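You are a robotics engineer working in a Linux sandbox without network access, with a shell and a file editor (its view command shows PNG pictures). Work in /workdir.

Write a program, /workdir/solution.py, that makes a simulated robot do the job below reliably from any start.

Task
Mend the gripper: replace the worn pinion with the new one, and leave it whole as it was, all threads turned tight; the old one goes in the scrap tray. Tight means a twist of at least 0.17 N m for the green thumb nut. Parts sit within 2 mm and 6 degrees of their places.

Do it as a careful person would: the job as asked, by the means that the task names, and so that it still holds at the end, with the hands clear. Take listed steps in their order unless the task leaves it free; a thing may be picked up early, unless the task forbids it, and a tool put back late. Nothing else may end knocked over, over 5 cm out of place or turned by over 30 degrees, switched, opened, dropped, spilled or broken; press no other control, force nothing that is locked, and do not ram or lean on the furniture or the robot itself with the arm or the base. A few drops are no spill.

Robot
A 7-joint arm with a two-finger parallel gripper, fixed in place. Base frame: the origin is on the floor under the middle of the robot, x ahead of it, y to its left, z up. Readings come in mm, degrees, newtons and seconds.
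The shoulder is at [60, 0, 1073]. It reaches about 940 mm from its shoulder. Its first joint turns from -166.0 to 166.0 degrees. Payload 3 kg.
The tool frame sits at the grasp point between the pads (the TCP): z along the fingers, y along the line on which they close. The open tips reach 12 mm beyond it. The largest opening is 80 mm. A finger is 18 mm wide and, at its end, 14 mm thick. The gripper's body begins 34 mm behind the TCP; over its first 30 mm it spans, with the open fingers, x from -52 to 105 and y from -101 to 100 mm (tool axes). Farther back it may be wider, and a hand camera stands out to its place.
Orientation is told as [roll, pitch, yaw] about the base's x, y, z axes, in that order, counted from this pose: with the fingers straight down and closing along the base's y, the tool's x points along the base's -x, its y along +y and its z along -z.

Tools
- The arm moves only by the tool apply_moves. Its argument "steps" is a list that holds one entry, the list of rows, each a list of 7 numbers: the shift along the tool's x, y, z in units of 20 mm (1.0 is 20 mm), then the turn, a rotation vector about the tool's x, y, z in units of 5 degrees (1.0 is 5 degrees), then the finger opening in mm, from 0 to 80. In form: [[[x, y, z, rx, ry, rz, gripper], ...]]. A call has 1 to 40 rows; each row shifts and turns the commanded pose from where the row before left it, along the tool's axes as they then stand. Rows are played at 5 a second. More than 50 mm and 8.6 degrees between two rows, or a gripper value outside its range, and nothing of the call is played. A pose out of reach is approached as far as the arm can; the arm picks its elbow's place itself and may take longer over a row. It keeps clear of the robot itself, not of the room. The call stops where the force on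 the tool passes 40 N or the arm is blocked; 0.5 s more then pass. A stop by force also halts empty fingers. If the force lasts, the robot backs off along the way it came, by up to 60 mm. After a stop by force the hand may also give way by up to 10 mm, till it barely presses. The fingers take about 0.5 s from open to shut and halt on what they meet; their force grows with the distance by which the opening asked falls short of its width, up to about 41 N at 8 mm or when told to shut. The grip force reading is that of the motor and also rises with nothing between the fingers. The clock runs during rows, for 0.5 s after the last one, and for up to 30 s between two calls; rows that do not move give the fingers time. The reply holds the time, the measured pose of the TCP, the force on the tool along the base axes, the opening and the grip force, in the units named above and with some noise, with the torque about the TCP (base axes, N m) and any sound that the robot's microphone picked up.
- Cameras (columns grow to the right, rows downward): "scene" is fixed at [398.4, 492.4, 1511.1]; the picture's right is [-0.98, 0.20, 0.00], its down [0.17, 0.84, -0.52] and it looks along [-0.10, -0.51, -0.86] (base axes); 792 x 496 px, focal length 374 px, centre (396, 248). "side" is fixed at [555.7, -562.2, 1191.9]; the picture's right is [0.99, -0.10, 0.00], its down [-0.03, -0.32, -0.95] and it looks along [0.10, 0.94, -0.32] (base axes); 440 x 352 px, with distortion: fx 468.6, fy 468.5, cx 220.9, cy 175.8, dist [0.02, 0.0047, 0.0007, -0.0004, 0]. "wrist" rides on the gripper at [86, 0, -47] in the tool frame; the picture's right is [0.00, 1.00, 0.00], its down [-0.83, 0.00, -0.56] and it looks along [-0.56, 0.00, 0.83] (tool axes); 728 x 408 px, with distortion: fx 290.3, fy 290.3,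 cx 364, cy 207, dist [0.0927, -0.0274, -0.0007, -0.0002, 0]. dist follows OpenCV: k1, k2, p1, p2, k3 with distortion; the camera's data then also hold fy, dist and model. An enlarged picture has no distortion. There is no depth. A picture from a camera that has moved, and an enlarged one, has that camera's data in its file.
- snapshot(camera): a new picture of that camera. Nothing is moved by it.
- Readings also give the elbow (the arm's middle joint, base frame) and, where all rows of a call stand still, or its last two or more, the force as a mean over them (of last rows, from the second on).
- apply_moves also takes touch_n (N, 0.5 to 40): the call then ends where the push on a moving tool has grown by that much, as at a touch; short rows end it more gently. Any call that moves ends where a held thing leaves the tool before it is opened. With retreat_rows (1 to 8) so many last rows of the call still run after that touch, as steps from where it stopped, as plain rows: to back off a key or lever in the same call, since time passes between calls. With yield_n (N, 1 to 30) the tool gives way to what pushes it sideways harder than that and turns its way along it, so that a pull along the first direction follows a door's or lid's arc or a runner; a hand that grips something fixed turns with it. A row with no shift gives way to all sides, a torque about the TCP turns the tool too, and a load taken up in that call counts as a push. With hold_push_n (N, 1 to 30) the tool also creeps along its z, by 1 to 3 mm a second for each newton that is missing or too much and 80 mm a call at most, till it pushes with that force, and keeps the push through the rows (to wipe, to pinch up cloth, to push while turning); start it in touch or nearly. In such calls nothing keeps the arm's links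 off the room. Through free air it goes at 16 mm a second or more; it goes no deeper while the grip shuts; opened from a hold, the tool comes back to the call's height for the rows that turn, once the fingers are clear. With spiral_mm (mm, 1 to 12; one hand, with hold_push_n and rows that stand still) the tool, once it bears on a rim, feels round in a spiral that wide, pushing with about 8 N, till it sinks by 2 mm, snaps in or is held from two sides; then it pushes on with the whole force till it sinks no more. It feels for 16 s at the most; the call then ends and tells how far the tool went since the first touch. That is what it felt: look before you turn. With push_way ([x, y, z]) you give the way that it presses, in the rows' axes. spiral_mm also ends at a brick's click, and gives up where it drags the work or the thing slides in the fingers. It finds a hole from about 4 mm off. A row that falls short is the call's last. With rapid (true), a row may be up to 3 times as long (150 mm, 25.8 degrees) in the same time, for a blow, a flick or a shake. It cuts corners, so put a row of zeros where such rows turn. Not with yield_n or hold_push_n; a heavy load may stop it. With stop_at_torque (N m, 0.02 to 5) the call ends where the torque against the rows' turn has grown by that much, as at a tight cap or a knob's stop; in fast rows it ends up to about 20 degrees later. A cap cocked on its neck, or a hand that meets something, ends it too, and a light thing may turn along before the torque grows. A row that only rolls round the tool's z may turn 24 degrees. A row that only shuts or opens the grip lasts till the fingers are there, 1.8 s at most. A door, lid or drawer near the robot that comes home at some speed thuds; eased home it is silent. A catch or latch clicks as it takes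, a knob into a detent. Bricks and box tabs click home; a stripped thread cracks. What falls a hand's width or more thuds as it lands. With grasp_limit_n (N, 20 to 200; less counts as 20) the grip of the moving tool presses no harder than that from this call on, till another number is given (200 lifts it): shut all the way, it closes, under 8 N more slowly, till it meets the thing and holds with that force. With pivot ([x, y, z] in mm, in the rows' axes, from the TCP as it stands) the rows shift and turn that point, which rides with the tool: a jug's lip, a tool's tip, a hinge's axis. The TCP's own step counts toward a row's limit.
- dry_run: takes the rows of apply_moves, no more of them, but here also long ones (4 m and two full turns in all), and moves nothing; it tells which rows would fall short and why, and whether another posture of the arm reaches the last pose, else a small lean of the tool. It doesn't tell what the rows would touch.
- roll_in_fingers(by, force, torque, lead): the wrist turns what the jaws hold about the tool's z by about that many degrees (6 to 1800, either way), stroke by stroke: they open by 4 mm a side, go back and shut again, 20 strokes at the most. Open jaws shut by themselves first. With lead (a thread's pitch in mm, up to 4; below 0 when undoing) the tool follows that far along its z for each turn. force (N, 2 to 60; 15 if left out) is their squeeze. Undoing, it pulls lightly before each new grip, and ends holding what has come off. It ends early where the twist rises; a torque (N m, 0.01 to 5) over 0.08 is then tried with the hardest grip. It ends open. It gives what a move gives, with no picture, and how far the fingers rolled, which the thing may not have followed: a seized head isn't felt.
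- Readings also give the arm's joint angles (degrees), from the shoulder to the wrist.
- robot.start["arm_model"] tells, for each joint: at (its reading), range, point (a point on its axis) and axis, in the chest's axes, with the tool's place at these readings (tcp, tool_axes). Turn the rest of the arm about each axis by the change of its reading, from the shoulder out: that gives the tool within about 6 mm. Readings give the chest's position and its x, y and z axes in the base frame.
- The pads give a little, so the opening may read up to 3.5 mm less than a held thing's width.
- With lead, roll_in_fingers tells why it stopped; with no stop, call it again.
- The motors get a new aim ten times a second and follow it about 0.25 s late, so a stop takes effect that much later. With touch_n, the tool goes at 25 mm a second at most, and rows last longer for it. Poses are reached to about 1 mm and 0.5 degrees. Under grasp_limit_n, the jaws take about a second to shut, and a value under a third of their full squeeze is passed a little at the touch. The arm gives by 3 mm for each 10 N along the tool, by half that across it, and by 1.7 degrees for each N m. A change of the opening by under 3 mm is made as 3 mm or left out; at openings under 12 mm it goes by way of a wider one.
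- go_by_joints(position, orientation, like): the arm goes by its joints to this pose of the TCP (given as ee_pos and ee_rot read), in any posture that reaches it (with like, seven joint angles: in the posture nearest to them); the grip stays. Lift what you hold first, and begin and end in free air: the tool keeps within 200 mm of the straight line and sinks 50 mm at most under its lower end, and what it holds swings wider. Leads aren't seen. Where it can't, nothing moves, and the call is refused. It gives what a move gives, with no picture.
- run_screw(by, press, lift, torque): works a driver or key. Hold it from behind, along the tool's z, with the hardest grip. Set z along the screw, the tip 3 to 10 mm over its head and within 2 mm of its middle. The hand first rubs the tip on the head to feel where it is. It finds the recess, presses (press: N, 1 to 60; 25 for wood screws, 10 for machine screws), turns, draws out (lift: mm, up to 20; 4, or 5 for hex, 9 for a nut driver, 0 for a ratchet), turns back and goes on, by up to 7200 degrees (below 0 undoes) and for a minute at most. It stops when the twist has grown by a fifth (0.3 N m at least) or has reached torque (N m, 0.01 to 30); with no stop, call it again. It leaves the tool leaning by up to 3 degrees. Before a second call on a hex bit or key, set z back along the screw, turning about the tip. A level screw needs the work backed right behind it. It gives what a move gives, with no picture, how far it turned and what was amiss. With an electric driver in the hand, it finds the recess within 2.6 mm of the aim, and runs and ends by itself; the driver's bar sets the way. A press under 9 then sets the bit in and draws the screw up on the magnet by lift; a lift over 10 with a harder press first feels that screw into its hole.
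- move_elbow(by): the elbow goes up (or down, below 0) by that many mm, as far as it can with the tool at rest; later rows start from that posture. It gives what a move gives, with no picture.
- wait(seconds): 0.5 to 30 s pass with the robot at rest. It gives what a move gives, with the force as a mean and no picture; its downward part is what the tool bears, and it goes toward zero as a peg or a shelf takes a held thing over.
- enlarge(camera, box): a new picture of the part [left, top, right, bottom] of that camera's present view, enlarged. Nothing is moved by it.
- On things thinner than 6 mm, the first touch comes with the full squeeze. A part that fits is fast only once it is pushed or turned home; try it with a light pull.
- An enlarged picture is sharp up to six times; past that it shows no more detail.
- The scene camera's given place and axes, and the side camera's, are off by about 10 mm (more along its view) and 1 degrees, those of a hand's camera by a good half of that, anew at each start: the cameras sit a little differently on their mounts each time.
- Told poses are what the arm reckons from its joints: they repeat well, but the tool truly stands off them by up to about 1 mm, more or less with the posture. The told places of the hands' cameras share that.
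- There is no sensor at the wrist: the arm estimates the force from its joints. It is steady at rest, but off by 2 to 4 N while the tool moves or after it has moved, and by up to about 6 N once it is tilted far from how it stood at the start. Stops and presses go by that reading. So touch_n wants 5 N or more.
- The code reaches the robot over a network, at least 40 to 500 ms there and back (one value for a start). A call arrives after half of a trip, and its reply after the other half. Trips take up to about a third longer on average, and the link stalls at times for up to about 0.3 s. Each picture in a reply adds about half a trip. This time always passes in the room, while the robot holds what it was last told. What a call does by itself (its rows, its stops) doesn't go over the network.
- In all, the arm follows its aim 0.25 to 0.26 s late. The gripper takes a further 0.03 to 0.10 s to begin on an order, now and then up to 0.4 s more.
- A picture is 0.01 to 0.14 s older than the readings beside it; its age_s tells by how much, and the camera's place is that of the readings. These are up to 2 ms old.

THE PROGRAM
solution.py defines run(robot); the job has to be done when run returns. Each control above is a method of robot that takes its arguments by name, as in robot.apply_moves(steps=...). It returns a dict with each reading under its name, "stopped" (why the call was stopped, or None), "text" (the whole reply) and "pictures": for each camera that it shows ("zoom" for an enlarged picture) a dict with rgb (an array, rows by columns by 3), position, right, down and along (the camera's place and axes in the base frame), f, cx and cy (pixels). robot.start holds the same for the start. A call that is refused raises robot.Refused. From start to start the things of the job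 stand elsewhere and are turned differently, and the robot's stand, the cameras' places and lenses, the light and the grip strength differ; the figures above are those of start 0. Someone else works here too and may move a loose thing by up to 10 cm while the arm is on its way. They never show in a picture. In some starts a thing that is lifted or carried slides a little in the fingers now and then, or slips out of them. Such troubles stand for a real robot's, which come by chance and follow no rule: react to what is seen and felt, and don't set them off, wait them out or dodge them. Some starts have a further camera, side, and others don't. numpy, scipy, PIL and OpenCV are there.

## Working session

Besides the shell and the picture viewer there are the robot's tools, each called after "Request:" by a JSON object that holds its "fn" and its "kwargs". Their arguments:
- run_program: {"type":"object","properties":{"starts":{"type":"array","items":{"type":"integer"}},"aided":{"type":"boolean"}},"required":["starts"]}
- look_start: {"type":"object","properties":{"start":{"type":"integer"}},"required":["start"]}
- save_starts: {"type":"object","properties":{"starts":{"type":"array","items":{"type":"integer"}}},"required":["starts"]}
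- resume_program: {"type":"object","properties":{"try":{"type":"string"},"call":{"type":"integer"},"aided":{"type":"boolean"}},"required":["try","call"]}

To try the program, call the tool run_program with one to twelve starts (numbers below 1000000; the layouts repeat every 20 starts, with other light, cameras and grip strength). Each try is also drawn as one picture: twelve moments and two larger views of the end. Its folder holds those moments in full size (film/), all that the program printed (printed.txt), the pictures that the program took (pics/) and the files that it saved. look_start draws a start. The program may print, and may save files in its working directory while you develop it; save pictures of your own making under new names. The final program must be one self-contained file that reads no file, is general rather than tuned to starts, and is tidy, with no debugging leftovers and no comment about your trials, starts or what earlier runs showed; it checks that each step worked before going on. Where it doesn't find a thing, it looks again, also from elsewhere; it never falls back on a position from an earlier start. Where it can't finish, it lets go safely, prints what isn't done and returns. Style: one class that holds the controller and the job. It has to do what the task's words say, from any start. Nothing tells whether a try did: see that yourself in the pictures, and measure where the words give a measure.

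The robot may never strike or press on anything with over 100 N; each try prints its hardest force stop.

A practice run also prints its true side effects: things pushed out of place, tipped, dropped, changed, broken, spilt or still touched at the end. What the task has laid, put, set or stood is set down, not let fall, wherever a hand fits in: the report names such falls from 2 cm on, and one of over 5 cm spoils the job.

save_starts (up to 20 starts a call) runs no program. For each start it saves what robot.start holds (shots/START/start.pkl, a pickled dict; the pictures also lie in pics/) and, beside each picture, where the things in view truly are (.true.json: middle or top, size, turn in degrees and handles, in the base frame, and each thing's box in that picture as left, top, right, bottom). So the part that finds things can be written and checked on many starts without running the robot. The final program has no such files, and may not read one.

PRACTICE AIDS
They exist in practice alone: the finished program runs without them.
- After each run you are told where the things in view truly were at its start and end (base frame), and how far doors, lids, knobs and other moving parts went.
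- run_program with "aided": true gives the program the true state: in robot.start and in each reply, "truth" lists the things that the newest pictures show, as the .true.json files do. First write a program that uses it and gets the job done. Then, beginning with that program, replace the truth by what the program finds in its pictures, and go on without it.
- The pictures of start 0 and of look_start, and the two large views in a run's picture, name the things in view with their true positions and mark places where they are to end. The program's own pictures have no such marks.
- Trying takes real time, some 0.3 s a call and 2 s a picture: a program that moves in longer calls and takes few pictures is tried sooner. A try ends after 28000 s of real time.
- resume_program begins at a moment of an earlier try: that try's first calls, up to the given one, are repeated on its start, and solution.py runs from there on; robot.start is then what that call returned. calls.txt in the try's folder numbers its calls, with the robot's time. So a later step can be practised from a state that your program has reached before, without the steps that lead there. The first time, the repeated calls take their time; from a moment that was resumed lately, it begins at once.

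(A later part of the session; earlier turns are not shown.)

```bash
cd /workdir; sed -n 420,840p main.py
```

```text
    def unhidden(self, view):
        """The pixels that show neither the unit nor the fingers nor what they hold."""
        solids = self.finger_solids(view, 3) + self.solids(part for part in self.parts if part.mounted)
        if self.held:
            solids.append((self.held.cloud @ self.held.hand_axes.T + self.held.hand_place) @ view.tool.T + view.tcp)
        return cv2.dilate(np.uint8(self.covered(view, solids)), np.ones((5, 5))) == 0

    @staticmethod
    def tint(view):
        """Redness, blueness and lightness of each pixel, as logarithms."""
        red, green, blue = cv2.split(np.log(cv2.GaussianBlur(np.float32(view.rgb), (0, 0), .8) + 6))
        return np.dstack([red - green, blue - green, (red + green + blue) / 3])

    def mask(self, view, colour):
        """The pixels of a colour. All but green are judged against the table's colour."""
        if colour == 'green':
            red, green, blue = cv2.split(cv2.GaussianBlur(np.float32(view.rgb), (0, 0), .8))
            return green - 1.1 * np.maximum(red, blue) > 5
        red, blue, light = cv2.split(self.tint(view) - self.table_colour)
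        shade = np.minimum(light, 0)
        return {'table': (abs(red + .03 * shade) < .1) & (blue < .13) & (blue > .55 * shade - .3) & (light > -1.4),
                'white': (abs(red + .08) < .2) & (blue > .15) & (light > -.9),
                'black': (abs(red) < .35) & (blue > .45 * light + .4) & (light < -.7),
                'brass': (red > 0) & (red < .4) & (blue < .55 * shade - .45),
                'brown': (red > .15) & (red < .6) & (blue > -1.3) & (light < -.5),
                'red': (red > .8) & (blue > -1.)}[colour]

    def edges(self, view, part, place, axes):
        """Samples of the edges that the part shows in this view: those of its face, and its outline."""
        solids, samples = [solid @ axes.T + place for solid in part.solids], [part.face]
        bare = ~self.covered(view, solids + self.finger_solids(view, 1))
        for solid, placed in zip(part.solids, solids):
            order = cv2.convexHull(np.float32(self.project(view, placed)), None, True, False)[:, 0]
            line = solid[np.r_[order, order[0]]]
            run = np.r_[0, np.cumsum(np.linalg.norm(np.diff(line, axis=0), axis=1))]
            marks = np.arange(0, run[-1], np.sqrt(part.radius) / 2.5)
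            rim = outline(np.transpose([np.interp(marks, run, values) for values in line.T]),
                          (view.position - place) @ axes)
            samples.append(rim[self.sample(view, bare, (rim[None, :, :3] - rim[:, 3:]) @ axes.T + place)[0] > .9])
        return np.vstack(samples)

    def match(self, view, part, place, axes, freedoms, band=1.):
        """Move a part's edges to where the picture shows them. Returns place, axes and a score.

        freedoms lists (shift, turn, count): a step for each mm of band, and how many of them to try
        each way. The search is repeated with ever narrower bands.
        """
        steps = np.array([np.r_[shift, spin] for shift, spin, _ in freedoms])
        counts = [count for *_, count in freedoms]
        image = np.sqrt(np.float32(view.rgb) + 4)
        scale = view.focal / ((place - view.position) @ view.axes[2])
        while band > .03:
            edges, width = self.edges(view, part, place, axes), max(band, .15, .9 / scale)
            smooth = cv2.GaussianBlur(image, (0, 0), max(.6, .45 * width * scale))
            moves = band * np.array(list(product(*(range(-n, n + 1) for n in counts)))) @ steps
            places = place + moves[:, :3]
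            turns = Rotation.from_rotvec(moves[:, 3:], degrees=True).as_matrix() @ axes
            outside, inside, deeper = (
                self.sample(view, smooth, (edges[:, :3] + k * width * edges[:, 3:]) @ turns.transpose(0, 2, 1)
                            + places[:, None]) for k in (-1, 1, 3))
            across, within = (np.tanh(np.linalg.norm(d, axis=-1) / 2) for d in (outside - inside, inside - deeper))
            scores = (across - within / 2).mean(1)
            best = scores.argmax()
            place, axes, band, counts = places[best], turns[best], band / 2, [2] * len(counts)
        return place, axes, scores[best]

    @staticmethod
    def shifts(ways, count):
        return [(way, 0 * Z, count) for way in ways]

    @staticmethod
    def twist(part, axis, degrees, band=1.):
        """The freedom of a part to turn about this axis by so much each way; a round one needs none."""
        step = np.degrees(1 / part.radius)
        return [(0 * Z, axis * step, int(min(degrees, part.period / 2) / step / band) + 1)] if part.period else []

    def shows(self, view, part, place, axes):
        """The share of the part's pixels that have its colour."""
        pixels = self.covered(view, [solid @ axes.T + place for solid in part.solids])
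        return (self.mask(view, part.colour) & pixels).sum() / max(pixels.sum(), 1)

    # ---- Finding the unit

    def green_spots(self, view):
        """Middle and radius of each green spot that lies whole in the picture."""
        _, _, stats, middles = cv2.connectedComponentsWithStats(np.uint8(self.mask(view, 'green')))
        size = np.array(view.rgb.shape[1::-1])
        return [(middle, np.sqrt(stat[4] / np.pi)) for stat, middle in zip(stats[1:], middles[1:])
                if stat[4] > 25 and (stat[:2] > 1).all() and (stat[:2] + stat[2:4] < size - 1).all()]

    def nut_pair(self, views):
        """Two green things of a nut's size that stand level and as far apart as the studs, or None."""
        sights = [[(view, self.ray(view, middle), radius) for middle, radius in self.green_spots(view)]
                  for view in views]
        things = []
        for these, those in combinations(sights, 2):
            for pair in product(these, those):
                (first, one, _), (second, other, _) = pair
                if one @ other > .99:
                    continue
                ranges = np.linalg.lstsq(np.c_[one, -other], second.position - first.position, rcond=None)[0]
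                ends = first.position + ranges[0] * one, second.position + ranges[1] * other
                radii = np.array([radius * r * (way @ view.axes[2]) ** 1.5 / view.focal
                                  for (view, way, radius), r in zip(pair, ranges)])
                miss = np.linalg.norm(ends[0] - ends[1])
                if miss < 12 and (abs(radii - 12.5) < 4).all():
                    things.append((np.mean(ends, 0), miss / 3 + abs(radii - 12.5).sum()))
        best, lowest_cost = None, np.inf
        for (one, flaw), (other, more) in combinations(things, 2):
            errors = abs(np.linalg.norm(one - other) - 2 * STUD), abs(one[2] - other[2])
            if max(errors) < 9 and sum(errors) + flaw + more < lowest_cost:
                best, lowest_cost = (one, other), sum(errors) + flaw + more
        return best

    def set_frame(self, top, yaw):
        """Place the unit by the point between the tops of its nuts."""
        outward = heading(top - SHOULDER)
        self.yaw = outward + wrap(yaw - outward, 180)
        self.origin, self.axes = top - self.nuts[0].seat[2] * Z, turn(self.yaw)
        for part in self.parts:
            if part.mounted:
                part.place, part.axes = self.world(part.seat), self.axes

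    def over(self, local, yaw=0.):
        return np.r_[self.world(local), 0, 0, self.yaw + yaw]

    def find_unit(self):
        """Look round from high up till the nuts are seen from two places, then from over them."""
        level, first = SHOULDER[2] + 60, heading(self.pose[:3] - SHOULDER)
        self.move(at_height(self.pose, level), 80)
        views = []
        for radius, aside in product((430, 540), (0, 20, -20, 40, -40, 60, -60, 80, -80)):
            if abs(first + aside) > 75:
                continue
            self.move(np.r_[at_height(SHOULDER + turn(first + aside) @ X * radius, level), 0, -8, first + aside])
            views.append(self.look())
            pair = self.nut_pair(views)
            if pair is None:
                continue
            self.set_frame(np.mean(pair, 0) + 4 * Z, heading(pair[1] - pair[0]))
            self.take_overviews()
            closer = self.nut_pair(self.overviews)
            if closer is not None:
                self.set_frame(np.mean(closer, 0) + 4 * Z, heading(closer[1] - closer[0]))
                return
            views = []
            self.move(at_height(self.pose, level))
        raise RuntimeError('the gripper to be mended was not found')

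    def take_overviews(self):
        self.overviews = []
        for x, y in ((0, -170), (-130, 0), (0, 170)):
            for pose in self.within_reach(self.over([x, y, 370])):
                self.travel(pose, None if self.held else 80)
                self.overviews.append(self.look())

    def adjust(self, sightings, heights_known):
        """Fit the camera's mount and the unit's place to where the nuts were seen."""
        top = self.world(self.nuts[0].seat * Z)

        def errors(guess):
            self.mount = guess[:6]
            self.set_frame(guess[6:9], guess[9])
            misses = [(self.project(self.aim(s.view), self.world(s.local)) - s.pixel) * s.mm for s in sightings]
            return np.r_[np.ravel(misses), guess[:3] * .02, guess[3:6] * .3, (guess[8] - top[2]) * 20 * heights_known]
        fit = least_squares(errors, np.r_[self.mount, top, self.yaw], loss='soft_l1', f_scale=.4)
        return np.median(abs(errors(fit.x)[:2 * len(sightings)]))

    def calibrate(self):
        """Measure the camera's mount and the unit's place: by sight from all round, the height by touch."""
        sightings = []
        for yaw, ahead, aside, z in ((0, 10, 80, 230), (0, 10, -80, 230), (0, 0, 0, 185), (-60, 20, 0, 195),
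                                     (40, 30, 0, 270), (90, 30, 70, 215), (90, 30, -70, 215), (150, 10, 0, 215),
                                     (90, 20, 0, 180)):
            poses = self.within_reach(self.over(turn(yaw) @ [ahead, aside, z], yaw))
            if not poses:
                continue
            self.travel(poses[0])
            view = self.look(self.world([0, 0, 105]), 75)
            spots = self.green_spots(view)
            for nut in self.nuts:
                local = nut.seat - 4.5 * Z
                mm = (self.world(local) - view.position) @ view.axes[2] / view.focal
                near = [middle for middle, radius in spots if 9 < radius * mm < 19
                        and np.linalg.norm(middle - self.project(view, self.world(local))) * mm < 35]
                if len(near) == 1:
                    sightings.append(Record(view=view, nut=nut, local=local, pixel=near[0], mm=mm))
        if len(sightings) < 8:
            raise RuntimeError('the nuts were not seen well enough')
        self.adjust(sightings, False)
        top = self.world(self.bridge.seat)[2] + TIP
        self.travel(self.over(self.bridge.seat + (TIP + 35) * Z, 90), 0)
        if self.feel(top - 20, 1.5, 6):
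            raise RuntimeError('the bridge was not felt where it was seen')
        self.origin[2] += self.measured()[2] - top
        self.move(at_height(self.pose, self.pose[2] + 30))
        for _ in range(2):
            self.adjust(sightings, True)
            for s in sightings:
                place, _, s.score = self.match(s.view, s.nut, s.nut.place, self.axes, self.shifts([X, Y], 4))
                s.local, s.pixel = s.nut.seat, self.project(s.view, place)
        sightings = [s for s in sightings if s.score > .3]
        if len(sightings) < 8 or self.adjust(sightings, True) > .6:
            raise RuntimeError('the sightings of the nuts do not agree')

    # ---- Finding what is on the table

    def chart(self):
        """Map the bare table, the tray and what else stands about, from the overviews."""
        places = self.map_places(0)
        views = [self.aim(view) for view in self.overviews]
        if self.table_colour is None:
            round_unit = self.world(np.vstack([circle(radius, 90) for radius in range(90, 200, 10)]))
            before = round_unit[self.local(round_unit)[:, 0] < 40][None]
            self.table_colour = np.median(np.hstack([self.sample(v, self.tint(v), before) for v in views])[0], 0)
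        free, seen = np.zeros((2, CELLS, CELLS), bool)
        for view in views:
            unhidden = self.unhidden(view)
            free |= self.sample(view, unhidden & self.mask(view, 'table'), places) > .5
            seen |= self.sample(view, unhidden & (cv2.dilate(np.uint8(self.mask(view, 'red')), np.ones((7, 7))) == 0),
                                places) > .9
        self.free = self.largest(cv2.morphologyEx(np.uint8(free), cv2.MORPH_OPEN, np.ones((3, 3))))
        beside_unit = self.footprint(self.world(corners((-70, 70, -80, 80, 0, 0))))
        blocked = seen & ~self.free & ~beside_unit & np.logical_or.accumulate(self.free)
        self.blocked = cv2.morphologyEx(np.uint8(blocked), cv2.MORPH_OPEN, np.ones((4, 4))) > 0
        self.find_tray(views)
        for part in self.parts:
            if part.place is not None:
                self.note(part, part.place, part.axes)

    @staticmethod
    def largest(cells):
        count, labels, stats, _ = cv2.connectedComponentsWithStats(np.uint8(cells), connectivity=4)
        return labels == 1 + stats[1:, 4].argmax() if count > 1 else labels > 0

    @staticmethod
    def depth(cells):
        """How far each of these cells is from the nearest other one."""
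        return cv2.distanceTransform(np.uint8(cells), cv2.DIST_L2, 5) * CELL

    def find_tray(self, views):
        """The tray covers the cells that look red both at its rim and at its foot."""
        red = np.zeros((CELLS, CELLS), bool)
        for view in views:
            mask = self.mask(view, 'red')
            red |= np.all([self.sample(view, mask, self.map_places(z)) > .5 for z in (4, TRAY_HEIGHT)], 0)
        red = self.largest(red & (self.depth(~self.free) < 60))
        if red.sum() * CELL ** 2 < 2000:
            return False
        self.tray = self.footprint(self.map_places(0)[red])
        return True

    def floor(self, place):
        return self.origin[2] + TRAY_FLOOR * self.tray[self.cell(place)]

    def note(self, part, place, axes):
        """Enter a part on the map."""
        part.place, part.axes = place, axes
        self.blocked &= cv2.dilate(np.uint8(self.footprint(part.cloud @ axes.T + place)), np.ones((13, 13))) == 0

    def candidates(self, part):
        """Places on the table where the overviews show a patch of the part's colour and size."""
        places, votes = self.map_places(part.height / 2), np.zeros((CELLS, CELLS), np.float32)
        reach = np.hypot(*np.mgrid[-45:46, -45:46]) * CELL
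        core, ring = reach < min(part.radius, 12) - 2, abs(reach - part.radius - 16) < 4
        for view in self.overviews:
            patches = self.sample(view, self.mask(view, part.colour) & self.unhidden(view), places)
            votes += np.maximum(cv2.filter2D(patches, -1, core / core.sum() - 2 * ring / ring.sum()), 0)
        votes *= (1 - cv2.filter2D(np.float32(self.blocked), -1, ring / ring.sum())) ** 2
        votes *= (self.depth(~(self.free | self.tray)) < 35) & (self.depth(self.footprint(places[self.free])) > 8)
        votes *= np.clip(2.2 - np.linalg.norm(places - self.origin, axis=-1) / 250, .3, 1)
        found = []
        while votes.max() > .3 and len(found) < 5:
            place = places[np.unravel_index(votes.argmax(), votes.shape)]
            votes[np.linalg.norm(places - place, axis=-1) < part.radius + 14] = 0
            if not any(other is not part and other.place is not None and other.colour == part.colour
                       and np.linalg.norm((other.place - place)[:2]) < 12 for other in self.parts):
                found.append(place)
        return found

    def look_down(self, target, radius, distance, without=None, yaw=None, slant=14):
        """Look at a place from about this slant and yaw, as far as reach and surroundings allow."""
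        opening = self.opening if self.held else 50
        relief, body, options = self.relief(without) + self.origin[2], self.body(opening), []
        rim = circle(min(radius, 16), 8, 1) + target
        for way, (lean, more), farther in product(self.yaws(target), ((0, 0), (0, 10), (20, -14), (-15, 16)),
                                                  (0, 40, 90)):
            eye = target + (distance + farther) * turn(way, -slant - more) @ Z
            sight = np.linspace(rim, eye[None].repeat(8, 0), 40)[3:]
            hidden = (relief[self.cell(sight)] > sight[..., 2]).any(0).mean()
            off = abs(way - self.pose[5]) / 8 if yaw is None else abs(wrap(way - yaw)) / 2
            options.append(Record(cost=more + 2 * abs(lean) + farther / 2 + off + 200 * hidden, body=body,
                                  pose=np.r_[eye - turn(way, lean) @ FINGERS_DOWN @ self.eye, 0, lean, way]))
        best = self.best_option(options, self.heights(), MARGINS[-1])
        if best is None:
            return None
        self.travel(best.pose, opening)
        return self.look(target, radius)

    def shows_hub(self, view, place, axes):
        """Whether a nut shows the ring of its hub where it should have a plain face."""
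        rings = np.array([circle(radius, 48) for radius in np.arange(5.5, 10.3, .5)]) @ axes.T + place
        light = self.sample(view, np.log(cv2.GaussianBlur(np.float32(view.rgb[..., 1]), (0, 0), 1.2) + 6), rings)
        return np.median(abs(np.diff(light, axis=0)).max(0)) > .055

    def inspect(self, part, place, axes):
        """Whether a close look finds the part upright near this place; if so, it is noted."""
        across = heading(axes[:, 1]) if part is self.bridge else None
        view = self.look_down(place, part.radius + 20, 135 + part.radius, part, across)
        if view is None:
            return False
        freedoms = self.shifts([X, Y], 6) + self.twist(part, Z, 15, 1.5)
        place, axes, score = self.match(view, part, place, axes, freedoms, 1.5)
        if (score < .25 or self.shows(view, part, place, axes) < .5
                or part in self.nuts and self.shows_hub(view, place, axes)):
            return False
        self.note(part, place, axes)
        return True

    def evidence(self, view, part, target):
        """A coarse picture of how much each pixel speaks for the part, or against it."""
        twins = [solid @ other.axes.T + other.place for other in self.parts for solid in other.solids
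                 if other is not part and other.place is not None and other.colour == part.colour]
        votes = (2. * self.mask(view, part.colour) - 1) * np.where(self.unhidden(view), 1, .5)
        votes[self.covered(view, twins + self.finger_solids(view, 1))] = -.2
        shrink = min((target - view.position) @ view.axes[2] / view.focal * 7 / np.sqrt(part.radius), 1)
        votes = cv2.resize(np.float32(votes), None, fx=shrink, fy=shrink, interpolation=cv2.INTER_AREA)
        return Record(votes=votes - .5 * cv2.GaussianBlur(votes, (0, 0), 8), position=view.position, axes=view.axes,
                      focal=view.focal * shrink, centre=(view.centre + .5) * shrink - .5)

    def overlap(self, sight, solids):
        """The sum of the votes under these solids."""
        hulls = [self.project(sight, solid) for solid in solids]
        low = np.maximum(np.vstack(hulls).min(0), 0).astype(int)
        high = np.maximum(np.vstack(hulls).max(0) + 2, 0).astype(int)
        votes = sight.votes[low[1]:high[1], low[0]:high[0]]
        return votes[paint(votes.shape, [hull - low for hull in hulls])].sum() if votes.size else 0.

    def fit_shape(self, sights, part, middle, seed):
        """Place and axes of the part, in any attitude near this middle, that suit this evidence best."""
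        on_unit = self.local(middle)[2] > 50
        ground = cv2.erode(np.minimum(self.relief(part), 58) * ~self.blocked, np.ones((5, 5))) * on_unit
        corner_points = np.vstack(part.solids)

        def placed(guess):
            axes = Rotation.from_euler('ZYZ', guess[3:], degrees=True).as_matrix()
            return middle + guess[:3] + axes[:, 2] * part.height / 2, axes

        def misfit(guess):
            place, axes = placed(guess)
            solids = [solid @ axes.T + place for solid in part.solids]
            points = corner_points @ axes.T + place
            gap = (points[:, 2] - ground[self.cell(points)] - self.floor(middle)).min()
            return (100 * max(-gap - .5, 0) + 15 * np.clip(gap - 1, 0, 12) * (not on_unit)
                    - np.mean([self.overlap(sight, solids) for sight in sights]))
        reach = 4 + part.radius / 2
        fit = differential_evolution(misfit, [(-reach, reach)] * 3 + [(-200, 200), (-10, 190), (-100, 100)],
                                     strategy='randtobest1bin', maxiter=120, recombination=.9, seed=seed, polish=False)
        return placed(fit.x)

    def right_way_up(self, view, part, place, axes):
        """Settle what outlines leave open: which way up a nut lies. The collar is the same either way."""
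        if part is self.collar or part in self.nuts and abs(axes[2, 2]) > .8:
            down, up = sorted([(place, axes), (place - 8.7 * axes[:, 2], axes @ turn(0, 180))],
                              key=lambda way: way[1][2, 2])
            place, axes = down if part in self.nuts and self.shows_hub(view, *up) else up
        return place, max(axes, axes @ turn(180), key=lambda way: way[:, 0] @ part.axes[:, 0])

    def likeness(self, views, part, place, axes):
        """How well the part's edges show in these views; zero if its colour doesn't."""
        if np.median([self.shows(view, part, place, axes) for view in views]) < .55:
            return 0.
        return np.mean([self.match(view, part, place, axes, self.shifts(view.axes[:2], 1))[2] for view in views])

    def survey(self, part, target, spread):
        """Look from several sides for the part, in any attitude and within spread mm of the target.

        Returns whether it was found; if so, it is noted.
        """
        outward, radius = heading(target - SHOULDER), spread + part.radius
        views = [self.look_down(target, radius, 125 + radius, part, outward + aside, slant)
                 for aside, slant in ((0, 14), (-90, 36), (0, 36), (90, 36), (180, 36))]
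        views = [view for view in views if view is not None]
        sights = [self.evidence(view, part, target) for view in views]
        grid = lattice(at_height(target - spread, self.origin[2] + 4), at_height(target + spread, target[2] + 25), 3)
        grid = grid.reshape(len(grid), -1, 3)
        votes = sum(self.sample(sight, cv2.GaussianBlur(sight.votes, (0, 0), 6), grid) for sight in sights)
        if len(views) < 3 or votes.max() < 0:
            return False
        middle = grid[np.unravel_index(votes.argmax(), votes.shape)]
        if spread > 2 * part.radius + 20:
            return self.survey(part, middle, 20)
        for seed in range(3):
            place, axes = self.right_way_up(views[0], part, *self.fit_shape(sights, part, middle, seed))
            if self.likeness(views, part, place, axes) > (.35 if part is self.bridge else .2):
                self.note(part, place, axes)
                top = self.floor(place) + part.height
                if tilt(axes) < 15 and abs(place[2] - top) < 3:
                    self.inspect(part, at_height(place, top), turn(heading(axes[:, 0])))
                return True
        return False

    def locate(self, part):
        """Find a loose part: where it was last, else anywhere on the table, else on or close by the unit."""
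        if part.place is not None and (self.survey(part, part.place - part.axes[:, 2] * part.height / 2, 25)
                                       if tilt(part.axes) else self.inspect(part, part.place, part.axes)):
            return
        for _ in range(2):
            part.place = None
            self.take_overviews()
            self.chart()
            if any(self.survey(part, place, 20) for place in self.candidates(part)):
                return
            if self.survey(part, self.world(80 * Z), 90):
                return
        raise RuntimeError('it was not found')

    def look_at_seat(self, part):
        """See and note whether the part is on its shaft or studs. Returns how far it is off its seat."""
        seat = self.world(part.seat)
        for ahead, yaw in ((0, 0), (10, 30)):
```

```bash
cd /workdir; sed -n 840,1250p main.py
```

```text
        for ahead, yaw in ((0, 0), (10, 30)):
            self.travel(self.over(at_height(part.seat + ahead * X, 150 + part.radius / 2), yaw), 50)
            view = self.look(seat - 5 * Z, part.radius + 12)
            freedoms = self.shifts([Z], 9) + self.shifts([self.axes[:, 1]], 1) + self.twist(part, Z, 13)
            place, axes, score = self.match(view, part, seat + 6 * Z, self.axes, freedoms)
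            part.mounted = score > .2 and self.shows(view, part, place, axes) > .5
            if part.mounted:
                part.place, part.axes = at_height(seat, max(place[2], seat[2])), axes
                return abs(place[2] - seat[2])
        part.place = None
        return np.inf

    def jaw_places(self):
        """Where the tops of the unit's two jaws are along their travel."""
        self.travel(self.over([10, 0, 185]), 50)
        view = self.look(self.world(JAW_TOP * Z), 40)
        return np.array([self.local(self.match(view, JAW, self.world([0, y, JAW_TOP]), self.axes,
                                               self.shifts([self.axes[:, 1]], 12), .5)[0])[1] for y in JAW_PLACES])

    # ---- Handling

    def take(self, part, grip):
        """Shut the fingers on a part that is known to be between them. Returns whether they hold it."""
        site, _, part.span = grip
        self.grip(0)
        if abs(self.reply['grip_width'] - part.span) > 3:
            self.grip(min(max(self.reply['grip_width'], part.span) + 12, 80))
            return False
        pose = self.measured()
        back = tool_axes(pose).T
        part.hand_axes = back @ part.axes
        part.hand_place = back @ (part.place - pose[:3]) * [1, 0, 1] - site * part.hand_axes[1, 2] * Y
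        part.place, part.mounted, self.held = None, False, part
        return True

    def carried(self, pose):
        """Place and axes of the held part with the hand at this pose."""
        axes = tool_axes(pose)
        return pose[:3] + axes @ self.held.hand_place, axes @ self.held.hand_axes

    def check_hold(self):
        """Look how the held part has slid or turned in the fingers. Returns whether it was made out."""
        part = self.held
        view = self.look(self.carried(self.pose)[0] - 6 * Z, min(part.radius, 25) + 10)
        across = view.tool.T[:2] if part is self.bridge else view.tool.T[1:2]
        freedoms = self.shifts([Z], 7) + self.shifts(across, 1) + self.twist(part, Z, 12)
        place, axes, score = self.match(view, part, view.tcp + view.tool @ part.hand_place - 2 * Z,
                                        view.tool @ part.hand_axes, freedoms)
        if score > .18:
            part.hand_place, part.hand_axes = (place - view.tcp) @ view.tool, view.tool.T @ axes
        return score > .18

    def release(self):
        width, self.held = self.held.span, None
        self.grip(width + 10)

    def grasps(self, part):
        """The ways to take a part where it is. Those that can't set it upright at once cost more, as do
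        those with little slack in the opening, or with the site near the edge of the pads.
        """
        ups = np.array([turn(0, lean)[2] for lean in LEANS])
        for grip in part.grips:
            site, way, width = grip
            axis = part.axes @ (Z if way is None else way)
            bodies = {slack: self.body(width + slack) for slack in (14, 8)}
            for yaw, lean in product(self.yaws(part.place), LEANS):
                wanted = turn(yaw) @ Y
                line = wanted - axis * (axis @ wanted) if way is None else axis * (axis @ wanted)
                if np.linalg.norm(line) < .92 or abs(line[2]) > .35:
                    continue
                roll = np.degrees(np.arcsin(line[2] / np.linalg.norm(line) / np.cos(np.radians(lean))))
                angles = np.r_[roll, lean, yaw + wrap(heading(line) - heading(turn(yaw, lean, roll) @ Y))]
                tool = turn(*angles[::-1])
                left = np.degrees(np.arccos(min((ups @ tool.T @ part.axes[:, 2]).max(), 1)))
                cost = 4 * left + abs(lean) / 2 + abs(roll) + abs(yaw - self.pose[5]) / 20
                square = grip is part.grips[0] and tilt(part.axes) == 0 == lean and (way is None or axis @ line < 0)
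                for slack, beside in product(bodies, (0, -6, 6)):
                    straight = square and not beside
                    for back in [part.rise - site] if straight else (2, 6, 8, 10, 11.5, 13):
                        place = part.place + site * part.axes[:, 2] + tool @ [beside, 0, back]
                        inset = min(TIP - back, 9 - abs(beside))
                        extra = 0 if straight else 90 - 4 * inset + 20 * max(1 - inset, 0) + abs(beside)
                        yield Record(cost=cost + extra - 3 * slack, pose=np.r_[place, angles], body=bodies[slack],
                                     grip=grip, opening=width + slack, straight=straight)

    def best_grasp(self, part):
        """The best grasp whose fingers come down clear of the part and of what it lies on."""
        cloud, floor = part.cloud @ part.axes.T + part.place, self.floor(part.place)
        swept = np.vstack([cloud - rise * Z for rise in range(0, 31, 6)])

        def allowed(grasp):
            axes = tool_axes(grasp.pose)
            if min((self.hand @ axes[2]).min() - 3, (grasp.body @ axes[2]).min() - 1) < floor - grasp.pose[2]:
                return False
            x, y, z = ((swept - grasp.pose[:3]) @ axes).T
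            return not ((abs(x) < 10) & (z < TIP + .5) & (z > -40) & ((abs(y) > grasp.grip[2] / 2 + 3) | (z < -31))).any()
        best = self.best_option(self.grasps(part), self.heights(part), 0, allowed)
        if best is None:
            raise RuntimeError('there is no room to take it')
        return best

    def pick(self, part):
        """Take a loose part. One that is to be fitted is laid anew till it can stand straight in the fingers."""
        for _ in range(12):
            self.locate(part)
            grasp = self.best_grasp(part)
            self.travel(grasp.pose, grasp.opening, stay_high=True)
            if self.feel(grasp.pose[2] + 8, 5):
                self.feel(grasp.pose[2])
            if self.measured()[2] > grasp.pose[2] + 2:
                self.missed.append(grasp.pose)
                continue
            if grasp.straight:
                view = self.look(part.place, min(part.radius, 25) + 10)
                place, _, score = self.match(view, part, part.place, part.axes, self.shifts([X, Y], 4))
                if score < .15 or np.linalg.norm(place - part.place) > 3.5:
                    continue
            if not self.take(part, grasp.grip):
                self.missed.append(grasp.pose)
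                continue
            if grasp.straight or part is self.worn:
                return
            self.raise_clear()
            self.lay_aside()
        raise RuntimeError('it could not be taken')

    def raise_clear(self):
        if not self.feel(self.pose[2] + self.held.lift + 3, 3, 15):
            raise RuntimeError('it is stuck')

    def pose_to_put(self, spots, least):
        """The best pose that brings the held part down on one of these (cost, spot).

        The part is as upright as can be; if it has to tip, then toward the robot, where it is easiest to right.
        """
        part, body, options = self.held, self.body(self.opening), []
        spots = sorted(spots, key=lambda spot: spot[0])[:60]
        for yaw, lean in product(self.yaws(self.origin), LEANS):
            pose = np.r_[0, 0, 0, 0, lean, yaw]
            place, axes = self.carried(pose)
            foot = at_height(place - axes[:, 2] * part.height / 2, (body @ tool_axes(pose)[2]).min())
            if (self.hand @ tool_axes(pose)[2]).min() < foot[2] + 3:
                continue
            awkward = max(abs(wrap(heading(axes[:, 0]) - self.yaw)) - 40, 0) * (part is self.bridge)
            outward = axes[:2, 2] @ self.axes[:2, 0]
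            cost = 4 * tilt(axes) + 20 * outward + awkward / 2 + abs(yaw - self.pose[5]) / 20
            options += [Record(cost=cost + more, pose=pose + np.r_[spot - foot, 0, 0, 0], body=body)
                        for more, spot in spots]
        best = self.best_option(options, self.heights(), least)
        return None if best is None else best.pose

    def put_down(self, pose, early):
        """Lower the held part till it bears, at most so much too early, and let go. Returns whether it did."""
        part, z, doubt = self.held, pose[2], 8
        self.travel(pose, stay_high=True)
        before = self.carried(self.pose)[0][2]
        if tilt(part.hand_axes) > 179 and part is not self.worn and self.check_hold():
            z, doubt = z + before - self.carried(self.pose)[0][2], 0
        if self.feel(z + 8 + doubt, 5):
            self.feel(z - 5 - doubt, 1.5, 6)
        if not -4 - doubt < self.measured()[2] - z < early + doubt:
            self.move(at_height(self.pose, self.pose[2] + 20))
            return False
        place, axes = self.carried(self.measured())
        self.release()
        if tilt(axes) < 8:
            place, axes = at_height(place, self.floor(place) + part.height), turn(heading(axes[:, 0]))
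        self.note(part, place, axes)
        return True

    def lay_aside(self):
        """Set the held part down on bare table, near by and with room all round."""
        part = self.held
        for _ in range(3):
            room = self.depth(self.free & ~self.tray & (self.relief() == 0))[::8, ::8]
            places, roomy = self.map_places(0)[::8, ::8], room > part.radius + 20
            enough = 50 if tilt(part.hand_axes) > 179 else 100
            costs = np.linalg.norm(places - self.pose[:3], axis=-1) - 4 * np.minimum(room - part.radius, enough)
            pose = self.pose_to_put(zip(costs[roomy], places[roomy]), MARGINS[-1])
            if pose is not None and self.put_down(pose, 4):
                return
            self.take_overviews()
            self.chart()
        raise RuntimeError('no place was found to lay it down')

    def look_at_tray(self):
        """Put the tray on the map as a close look shows it. Returns that view."""
        for _ in range(3):
            if self.tray.any():
                view = self.look_down(self.map_places(TRAY_HEIGHT)[self.tray].mean(0), 110, 220)
                area = self.tray.sum()
                if view is not None and self.find_tray([view]) and self.tray.sum() > .7 * area:
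                    return view
            self.take_overviews()
            self.chart()
        raise RuntimeError('the scrap tray was not found')

    def scrap(self):
        """Set the worn pinion down in the tray, and see that it lies there."""
        worn = self.worn
        for _ in range(5):
            view, depth = self.look_at_tray(), self.depth(self.tray)
            if self.held:
                places, inside = self.map_places(TRAY_FLOOR)[::3, ::3], depth[::3, ::3] > 24
                pose = self.pose_to_put(zip(-2 * depth[::3, ::3][inside], places[inside]), 2)
                if pose is not None:
                    self.put_down(pose, 12)
                continue
            if worn.place is None or self.shows(view, worn, worn.place, worn.axes) < .3:
                self.locate(worn)
            if depth[self.cell(worn.place)] > 8:
                return
            self.pick(worn)
        raise RuntimeError('it could not be put in the tray')

    # ---- The job

    def stroke_ends(self, nut):
        return heading(self.world(nut.seat) - SHOULDER) + np.array(YAW_RANGE) + [1, -1]

    def reach_in(self, pose, opening):
        """Bring the open fingers down round something on the unit."""
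        self.travel(pose, opening, stay_high=True)
        if not (self.feel(pose[2] + 6, 5, 9) and self.feel(pose[2], 2, 9)):
            raise RuntimeError('something is in the way of the fingers')

    def unscrew(self, nut):
        """Undo a nut stroke by stroke, till it comes away with a light pull."""
        start, end = self.stroke_ends(nut)
        rise = PITCH * (end - start) / 360
        self.reach_in(np.r_[nut.place + nut.rise * Z, 0, 0, start], nut.width + 10)
        for _ in range(14):
            self.spin(end, 0)
            z, place = self.pose[2], nut.place + rise * Z
            if self.local(place)[2] - nut.seat[2] > THREAD - 1:
                nut.place = place
                if not self.take(nut, nut.grips[0]):
                    break
                if self.feel(z + 9, 1, 8):
                    return
            nut.place, nut.mounted, self.held = place, True, None
            self.move(at_height(self.pose, z + rise), nut.width + 10)
            self.spin(start, nut.width + 10)
        raise RuntimeError('it did not come off')

    def lift_off(self, part):
        self.reach_in(np.r_[part.place + part.rise * Z, 0, 0, self.yaw + 90], part.width + 10)
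        if not self.take(part, part.grips[0]):
            raise RuntimeError('it is not in its place')
        self.raise_clear()

    def remove(self, part):
        """Take a part off the unit, or up from where it fell, and put it away."""
        if part.mounted:
            (self.unscrew if part.colour == 'green' else self.lift_off)(part)
        elif part is not self.worn:
            self.pick(part)
        (self.scrap if part is self.worn else self.lay_aside)()

    def pose_on_seat(self, yaw):
        """The pose near this yaw that has the held part on its seat."""
        part = self.held
        if part.period:
            axes = self.carried(np.r_[0, 0, 0, 0, 0, yaw])[1]
            yaw += wrap(self.yaw - heading(axes[:, 0]), part.period)
        return np.r_[self.world(part.seat) - self.carried(np.r_[0, 0, 0, 0, 0, yaw])[0], 0, 0, yaw]

    def thread_on(self, yaw, short=0.):
        """Lower the held part over its shaft or studs, to so far short of its seat."""
        part = self.held
        self.travel(self.pose_on_seat(yaw) + np.r_[0, 0, part.lift + 12, 0, 0, 0], stay_high=True)
        for twist in (0, 1, -1):
            if not self.check_hold():
                raise RuntimeError('it is askew in the fingers')
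            pose = self.pose_on_seat(yaw) + np.r_[0, 0, 0, 0, 0, twist * 70 / part.radius]
            goal = pose[2] + short
            self.move(at_height(pose, pose[2] + part.lift + 12), step=10)
            self.feel(pose[2] + part.lift + 3, 4)
            self.feel(goal - 3, 1.5)
            if self.measured()[2] > goal + 1.5:
                self.play([self.pose] * 3, 0, hold_push_n=8, spiral_mm=3)
            if self.measured()[2] > goal + 1.5:
                self.feel(goal - 3, 1.5)
            if self.measured()[2] < goal + 1.5:
                return
            self.move(at_height(self.pose, pose[2] + part.lift + 12), step=5)
        raise RuntimeError('it does not go on')

    def let_go_on_unit(self):
        part = self.held
        part.place, part.axes = self.carried(self.measured())
        part.mounted = True
        self.release()

    def screw_on(self, nut):
        """Set the held nut on its stud, run it down stroke by stroke and turn it tight."""
        end, start = self.stroke_ends(nut)
        sink = PITCH * (start - end) / 360
        self.thread_on(start, THREAD)
        z = self.pose_on_seat(start)[2] + THREAD - 1
        self.play([at_height(self.pose_on_seat(yaw), z) for yaw in np.linspace(start, end, 37)], 0)
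        self.let_go_on_unit()
        strokes = int((THREAD + .2) / sink) + 1
        for stroke in range(1, strokes + 3):
            over = nut.rise + max(THREAD - (stroke + .5) * sink, 0)
            self.move(np.r_[self.world(nut.seat + over * Z), 0, 0, self.pose[5]])
            self.spin(start, nut.width + 10)
            tight = stroke >= strokes and self.tighten(end)
            if stroke < strokes:
                self.spin(end, 0)
            self.grip(nut.width + 10)
            if tight:
                return
        raise RuntimeError('it did not get tight')

    def tighten(self, end):
        """Grip and turn on in small steps. Returns whether the twist was thrice well over the one asked."""
        slack = self.reply['moment'][2]
        self.grip(0)
        slack, count = (slack + self.reply['moment'][2]) / 2, 0
        while count < 3 and self.pose[5] - 5 > end:
            self.play([self.pose - [0, 0, 0, 0, 0, 5]], 0)
            count += self.reply['moment'][2] - slack > 1.4 * TIGHT
        return count == 3

    def restore_jaws(self):
        """See that the unit's jaws stand as they did at first. One that doesn't is slid back between the fingers."""
        aims = self.jaws.copy()
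        for attempt in range(5):
            errors = self.jaw_places() - self.jaws
            side = abs(errors).argmax()
            if abs(errors[side]) < 1:
                return
            aims[side] -= errors[side] * (attempt > 1)
            self.reach_in(self.over([0, aims[side], JAW_TOP + 6]), 26 + 2 * abs(errors[side]))
            self.grip(0)
            self.grip(26)
        raise RuntimeError('the jaws of the gripper do not stand as they did')

    def fit(self, part):
        """Put a part in its place, and see that it is there. One that sits wrongly comes off first."""
        if part.mounted:
            self.remove(part)
        if part is self.new:
            self.restore_jaws()
        self.pick(part)
        if part.colour == 'green':
            self.screw_on(part)
        else:
            self.thread_on(self.yaw + 90)
            self.let_go_on_unit()
        if self.look_at_seat(part) > 1.6:
            raise RuntimeError('it is not seated')
        if part is self.new:
            self.restore_jaws()

    def free_hand(self):
        """Lay down what the hand holds, or open it and draw it up."""
        if self.held:
            self.raise_clear()
            self.lay_aside()
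        self.grip(min(max(self.reply['grip_width'] + 10, 33), 80))
        self.feel(self.pose[2] + 30, 5, 15)

    def persist(self, step, part):
        """Do a step with a part. After a trouble, free the hand, see where the part is and try again."""
        for attempt in range(4):
            try:
                if attempt:
                    self.free_hand()
                    if part.mounted or part.place is None:
                        self.look_at_seat(part)
                return step(part)
            except RuntimeError as trouble:
                print(f'Trouble with the {part.name}: {trouble}.')
        raise RuntimeError(f'the troubles with the {part.name} did not end')

    def mend(self):
        steps = [(self.remove, part) for part in (*self.nuts, self.bridge, self.collar, self.worn)]
        steps += [(self.fit, part) for part in (self.new, self.collar, self.bridge, *self.nuts)]
        try:
            self.find_unit()
            self.calibrate()
            self.chart()
            for place in self.candidates(self.new)[:1]:
                self.note(self.new, place + self.new.height / 2 * Z, self.axes)
            self.jaws = self.jaw_places()
            while steps:
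                self.persist(*steps[0])
                del steps[0]
            self.restore_jaws()
            print('The gripper is mended.')
        except (RuntimeError, self.robot.Refused) as trouble:
            print(f'Stopped: {trouble}.')
            print('Not done:', ', '.join(f'{step.__name__} the {part.name}' for step, part in steps) or 'the last check')
        self.withdraw()

    def withdraw(self):
        try:
            self.free_hand()
            if self.origin is not None:
                self.travel(at_height(self.pose, self.origin[2] + 300) * [1, 1, 1, 0, 0, 1], 80)
        except (RuntimeError, self.robot.Refused) as trouble:
            print(f'The hand could not be drawn clear: {trouble}.')


def run(robot):
    Mender(robot).mend()
```

```bash
cd /workdir; cat dev.py; echo ------; cat x3.py; echo -----; cat mk.sh; echo ----; cat ed.py; echo; echo -----; cat t7.py; echo ----; cat t8.py
```

```text
# ======== development wrapper (not part of the final program)
import pickle, re, time, traceback
def L(*a):
    with open('log.txt', 'a') as f: print(*a, file=f)
def F(x, n=1): return ' '.join(f'{v:.{n}f}' for v in np.ravel(x))
import sys
def who(k=2, n=2):
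    f, o = sys._getframe(k), []
    while f and len(o) < n:
        if f.f_code.co_name not in ('play', 'move', '<genexpr>', 'w', 'call', 'look'): o.append(f.f_code.co_name)
        f = f.f_back
    return '<'.join(o)
class Spy:
    def __init__(s, robot): s.r = robot; s.start = robot.start; s.m = None; s.n = 0; s.truth = robot.start.get('truth'); s.t = 0; s.Refused = robot.Refused
    def __getattr__(s, name):
        def call(**kw):
            r = getattr(s.r, name)(**kw); s.n += 1
            if r.get('truth'): s.truth = r['truth']
            if 'ee_pos' in r and name not in ('snapshot', 'enlarge'):
                s.t = r['t']; m = s.m
                p = m.local(np.array(r['ee_pos'])) if m.origin is not None else r['ee_pos']
                extra = ' '.join(l for l in r['text'].split('\n') if not re.match(r'(t|ee_|contact_f|mean f|moment|grip_w|finger_f|joint|elbow|chest)\S*[: ]', l))
                extra = extra.replace("the force on the tool changed by as much as was asked; the commanded pose now lies on the row's line, as far along as the tool got", 'TOUCH')
                L(f"#{s.n} {r['t']:.0f}s {who()} [{F(p)}] [{F(r['ee_rot'])}] F[{F(r.get('mean force', r['contact_force']))}] Mz{r['moment'][2]} w{r['grip_width']} g{r['finger_force']:.0f} {extra}")
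            return r
        return call
class Dev(Mender):
    def __init__(s, robot):
        spy = Spy(robot); spy.m = s; s.metas = []; s.hook = None; s.recent = []
        super().__init__(spy)
    def look(s, target=None, radius=None):
        v = super().look(target, radius); v.n = s.robot.n; v.tag = who(2, 2); v.truth = s.robot.truth
        cv2.imwrite(f'v{v.n:03d}.jpg', v.rgb[..., ::-1], [cv2.IMWRITE_JPEG_QUALITY, 97])
        meta = {k: x for k, x in vars(v).items() if k != 'rgb'}; s.recent.append(v); s.recent = s.recent[-6:]
        meta.update(held=s.held and s.held.name, parts=[(p.name, p.mounted, p.place, p.axes) for p in s.parts])
        meta.update(origin=None if s.origin is None else s.origin.copy(), yaw=s.yaw, mount=s.mount.copy(), table=s.table_colour, target=target)
        with open('views.pkl', 'ab') as f: pickle.dump(meta, f)
        L(f'#{v.n} look {v.tag}')
        return v
    def match(s, view, model, place, axes, freedoms, band=1.):
        r = super().match(view, model, place, axes, freedoms, band); w = who(2, 1)
        if w not in ('calibrate', 'likeness', '<listcomp>'):
            part = [p for p in s.parts if p is model]; t = ''
            if part and view.truth:
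                c = r[0] - r[1][:, 2] * part[0].height / 2
                T = min((t for t in view.truth if 'centre' in t), key=lambda t: np.linalg.norm(t['centre'] - c))
                t = f"col {max(s.shows(view, p, r[0], r[1]) for p in part):.2f} err[{F((c - T['centre']) @ s.axes)}] tilt{T['tilt']}" + (f" yawerr {wrap(heading(r[1][:, 0]) - T['yaw'] - 90, part[0].period):.1f}" if part[0].period else '')
            L(f"   match {w} v{view.n} at[{F(s.local(r[0]), 2)}] d[{F((r[0] - place) @ s.axes, 2)}] yaw {wrap(heading(r[1][:, 0]) - s.yaw):.1f} score {r[2]:.2f} {t}")
            im = view.rgb[..., ::-1].copy()
            for q in s.project(view, s.edges(view, model, r[0], r[1])[:, :3] @ r[1].T + r[0]): cv2.circle(im, np.int32(q * 4).tolist(), 6, (255, 0, 255), -1, cv2.LINE_AA, 2)
            cv2.imwrite(f'm{view.n:03d}_{w}.jpg', im)
        return r
    def adjust(s, sightings, known):
        r = super().adjust(sightings, known); L(f'   adjust n{len(sightings)} med {r:.2f} mount {F(s.mount, 2)} origin {F(s.origin)} yaw {s.yaw:.2f} score {min(getattr(x, "score", 0) for x in sightings):.2f}'); return r
    def evidence(s, view, part, target):
        r = super().evidence(view, part, target); r.view = view; return r
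    def shows(s, view, part, place, axes):
        r = super().shows(view, part, place, axes)
        if who(2, 1) == 'scrap': L(f'   shows in tray {r:.2f}')
        return r
    def fit_shape(s, sights, part, middle, seed):
        s.t0 = time.process_time(); s.middle = middle; return super().fit_shape(sights, part, middle, seed)
    def likeness(s, views, part, place, axes):
        t0, middle = s.t0, s.middle; sights = [Record(view=v) for v in views]; score = r = super().likeness(views, part, place, axes); c = place - axes[:, 2] * part.height / 2; t = ''
        T = [t for t in s.robot.truth or [] if 'centre' in t and part.name.split()[-1] in t['name']]
        if T: T = min(T, key=lambda t: np.linalg.norm(t['centre'] - c)); t = f"true {T['name']} err[{F((c - T['centre']) @ s.axes)}] tilt{T['tilt']}"
        L(f"   SHAPE {part.name} views {[x.view.n for x in sights]} from[{F(s.local(middle))}] at[{F(s.local(c))}] tilt {tilt(axes):.0f} x[{F(axes[:, 0] @ s.axes, 2)}] score {score:.2f} {t} cpu {time.process_time() - t0:.0f}")
        ims = []
        for x in sights:
            im = x.view.rgb[..., ::-1].copy()
            for q in s.project(x.view, s.edges(x.view, part, place, axes)[len(part.face):, :3] @ axes.T + place): cv2.circle(im, np.int32(q * 4).tolist(), 5, (255, 0, 255), -1, cv2.LINE_AA, 2)
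            ims.append(im[:, 110:618])
        cv2.imwrite(f's{s.robot.n:03d}.jpg', np.hstack(ims)); pickle.dump((s.blocked, s.tray, s.free), open(f's{s.robot.n:03d}.pkl', 'wb'))
        return r
    def best_grasp(s, part):
        t0 = time.process_time(); g = super().best_grasp(part)
        L(f"   GRASP {part.name} [{F(s.local(g.pose[:3]))}] [{F(g.pose[3:])}] grip {g.grip[0]},{g.grip[2]} open {g.opening} straight {g.straight} cost {g.cost:.0f} cpu {time.process_time() - t0:.1f}"); return g
    def put_down(s, pose, early):
        L(f"   PUT {s.held.name} [{F(s.local(pose[:3]))}] [{F(pose[3:])}] tilt {tilt(s.carried(pose)[1]):.0f}"); return super().put_down(pose, early)
    def chart(s):
        super().chart(); r = s.relief(); im = np.zeros((CELLS, CELLS, 3), np.uint8); im[s.free] = (60, 120, 60); im[r > 0] = (r[r > 0] * .7 + 55).clip(0, 255)[:, None]; im[s.tray, 2] = 200
        cv2.imwrite(f'map{s.robot.n:03d}.png', im[::-1, ::-1])
    def tell(s):
        if s.robot.truth and s.origin is not None:
            L('   TRUTH', '; '.join(f"{t['name'].split()[-1]} {F(s.local(np.array(t['centre'])))} y{wrap(t['yaw'] - s.yaw + 90):.0f} t{t['tilt']}" for t in s.robot.truth if 'centre' in t and 'USB' not in t['name'] and 'leaf' not in t['name']))
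def stage(name, tell=False):
    def w(s, *a, **k):
        arg = ' '.join(x.name for x in a if hasattr(x, 'name')); L(f'== {name} {arg}')
        try: r = getattr(Mender, name)(s, *a, **k)
        except RuntimeError as x:
            if name in ('remove', 'fit'): L('TROUBLE', name, arg, x)
            raise
        if r is not None: L(f'   {name} ->', re.sub(r'\s+', ' ', str(np.round(r, 2) if isinstance(r, np.ndarray) else [F(s.local(x), 0) for x in r] if isinstance(r, list) else getattr(r, 'over', r)))[:200])
        if tell: s.tell()
        return r
    w.__name__ = name
    if hasattr(Mender, name): setattr(Dev, name, w)
for n in 'calibrate remove fit screw_on pick lay_aside scrap thread_on tighten candidates locate survey restore_jaws free_hand'.split(): stage(n)
for n in 'jaw_places look_at_seat'.split(): stage(n, True)
def run(robot):
    m = Dev(robot)
    if 'prepare' in globals(): prepare(m)
    t0 = time.process_time()
    try: m.mend(); print('END', end=' ')
    except Exception as e:
        L(traceback.format_exc()); print('FAIL', repr(e)[:150], end=' ')
    print(f'calls {m.robot.n} t {m.robot.t:.0f} cpu {time.process_time() - t0:.0f}')
------


# practice only: let parts fall over the unit, to have states to recover from
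def prepare(m):
    rng = np.random.default_rng(int(abs(m.pose[:3].sum() * 977 + m.lens['rgb'].sum())) % 2 ** 31)
    names = [p.name for p in (*m.nuts, m.bridge, m.collar, m.worn)]
    order = [(n, 'off') for n in names] + [(n, 'on') for n in ('new pinion', 'collar', 'bridge', 'near nut', 'far nut')]
    plan = [c for c in order if rng.random() < .45]; L('PLAN', plan)
    play = m.play
    def dropping(poses, opening, **options):
        key = m.held and (m.held.name, 'on' if (m.held.name, 'seen') in plan else 'off')
        if m.held and not options and key in plan and len(poses) > 2:
            a, b = m.local(m.pose[:3]), m.local(poses[-1][:3])
            way = [t for t in np.linspace(0, 1, 50) if abs((a + t * (b - a))[0]) < 65 and abs((a + t * (b - a))[1]) < 70 and (a + t * (b - a))[2] > 100]
            if way and (np.linalg.norm((b - a)[:2]) > 30 or rng.random() < .25):
                plan.remove(key); t = rng.choice(way); end = poses[-1]; at = m.pose + t * (end - m.pose)
                m.move(at); L('DROP', key, F(m.local(at[:3])))
                on = (end - at) * min(1, 12 / (np.linalg.norm((end - at)[:3]) + 1e-6), 6 / (np.linalg.norm((end - at)[3:]) + 1e-6))
                play([at + on, at + 2 * on], m.held.span + 6); m.grip(0)
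        return play(poses, opening, **options)
    m.play = dropping
    fit = m.fit
    def fitting(part):
        if (part.name, 'seen') not in plan: plan.append((part.name, 'seen'))
        return fit(part)
    fitting.__name__ = 'fit'; m.fit = fitting
-----
#!/bin/bash
cd /workdir; cat main.py dev.py $@ > solution.py; python -m pyflakes main.py 2>/dev/null; python -c "import solution" && wc -l main.py
----
import sys
class Ed:
    def __init__(s,f='main.py'): s.f=f; s.t=open(f).read()
    def r(s,a,b):
        assert s.t.count(a)==1,(s.t.count(a),a[:80]); s.t=s.t.replace(a,b)
    def fn(s,name,new):
        """replace a whole method"""
        import re
        m=re.search(r'^(    @staticmethod\n)?    def '+name+r'\(.*?(?=^    def |^    @|^    # ----|^def |\Z)',s.t,re.S|re.M); assert m,name
        tail=m.group(0)[len(m.group(0).rstrip('\n')):]
        s.t=s.t[:m.start()]+(new.strip('\n')+tail if new.strip() else '')+s.t[m.end():]
    def w(s): open(s.f,'w').write(s.t)

-----
from off2 import *
import time, collections
def setup(run,n=None):
    M=metas(run); d=M[n or max(M)]; m=mender(d); m.set_frame(m.world([0,0,109]),m.yaw)
    for p,(name,mounted,place,axes) in zip(m.parts,d['parts']): p.mounted,p.place,p.axes=mounted,place,axes
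    m.pose=m.over([0,0,200]); return m
def why(m,part):
    H=m.heights(part); cloud = part.cloud @ part.axes.T + part.place
    swept = np.vstack([cloud - rise * Z for rise in range(0, 31, 6)]); C=collections.Counter(); rows=[]
    for g in m.grasps(part):
        axes = tool_axes(g.pose); x, y, z = ((swept - g.pose[:3]) @ axes).T
        struck = ((abs(x) < 10.5) & (z < TIP + 1) & (z > -40) & ((abs(y) > g.grip[2] / 2 + 3) | (z < -31))).any()
        floor=(g.body @ axes[2]).min() + g.pose[2] > m.origin[2] + 1
        short=m.lowest(g.pose,g.body,H[0])-g.pose[2]
        C[(m.reachable(g.pose),not struck,floor,short<=0)]+=1
        if m.reachable(g.pose) and floor: rows.append((round(short,1),struck,g.grip[0],g.pose[3:].round(),m.local(g.pose[:3]).round(1)))
    print(C); rows.sort(key=lambda r:r[0])
    for r in rows[:12]: print(r)
if __name__=='__main__':
    m=setup('runs/018_start36'); m.note(m.new,m.world([-38,80,22]),m.axes); print(m.yaw); why(m,m.new)
    m=setup('runs/018_start24'); m.note(m.new,m.world([74,-46,22]),m.axes); print(m.yaw); why(m,m.new)
----
from off2 import *
import re,time
def cases(pattern):
    for run in sorted(glob.glob(pattern)):
        try: txt=open(run+'/log.txt').read()
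        except FileNotFoundError: continue
        M=None
        for g in re.finditer(r'SHAPE (.*?) views \[(.*?)\] from\[(.*?)\] at\[(.*?)\] tilt (\d+) x\[(.*?)\] score (\S+) (.*)',txt):
            M=M or metas(run); ns=[int(x) for x in g[2].split(',')]; d=M[ns[-1]]; m=mender(d); m.set_frame(m.world([0,0,109]),m.yaw)
            for p,(name,mounted,place,axes) in zip(m.parts,d['parts']): p.mounted,p.place,p.axes=mounted,place,axes
            m.blocked,m.tray,m.free=pickle.load(open(f'{run}/s{ns[-1]:03d}.pkl','rb')); m.pose=m.over([0,0,200])
            part=[p for p in m.parts if p.name==g[1]][0]
            yield Record(run=run,m=m,part=part,views=[view(m,run,M[n]) for n in ns],middle=m.world([float(x) for x in g[3].split()]),line=g[0],n=ns[-1])
def truth(c,centre):
    T=[t for t in c.views[-1].truth or [] if 'centre' in t and c.part.name.split()[-1] in t['name']]
    if not T: return None
    return min(T,key=lambda t:np.linalg.norm(t['centre']-centre))
```

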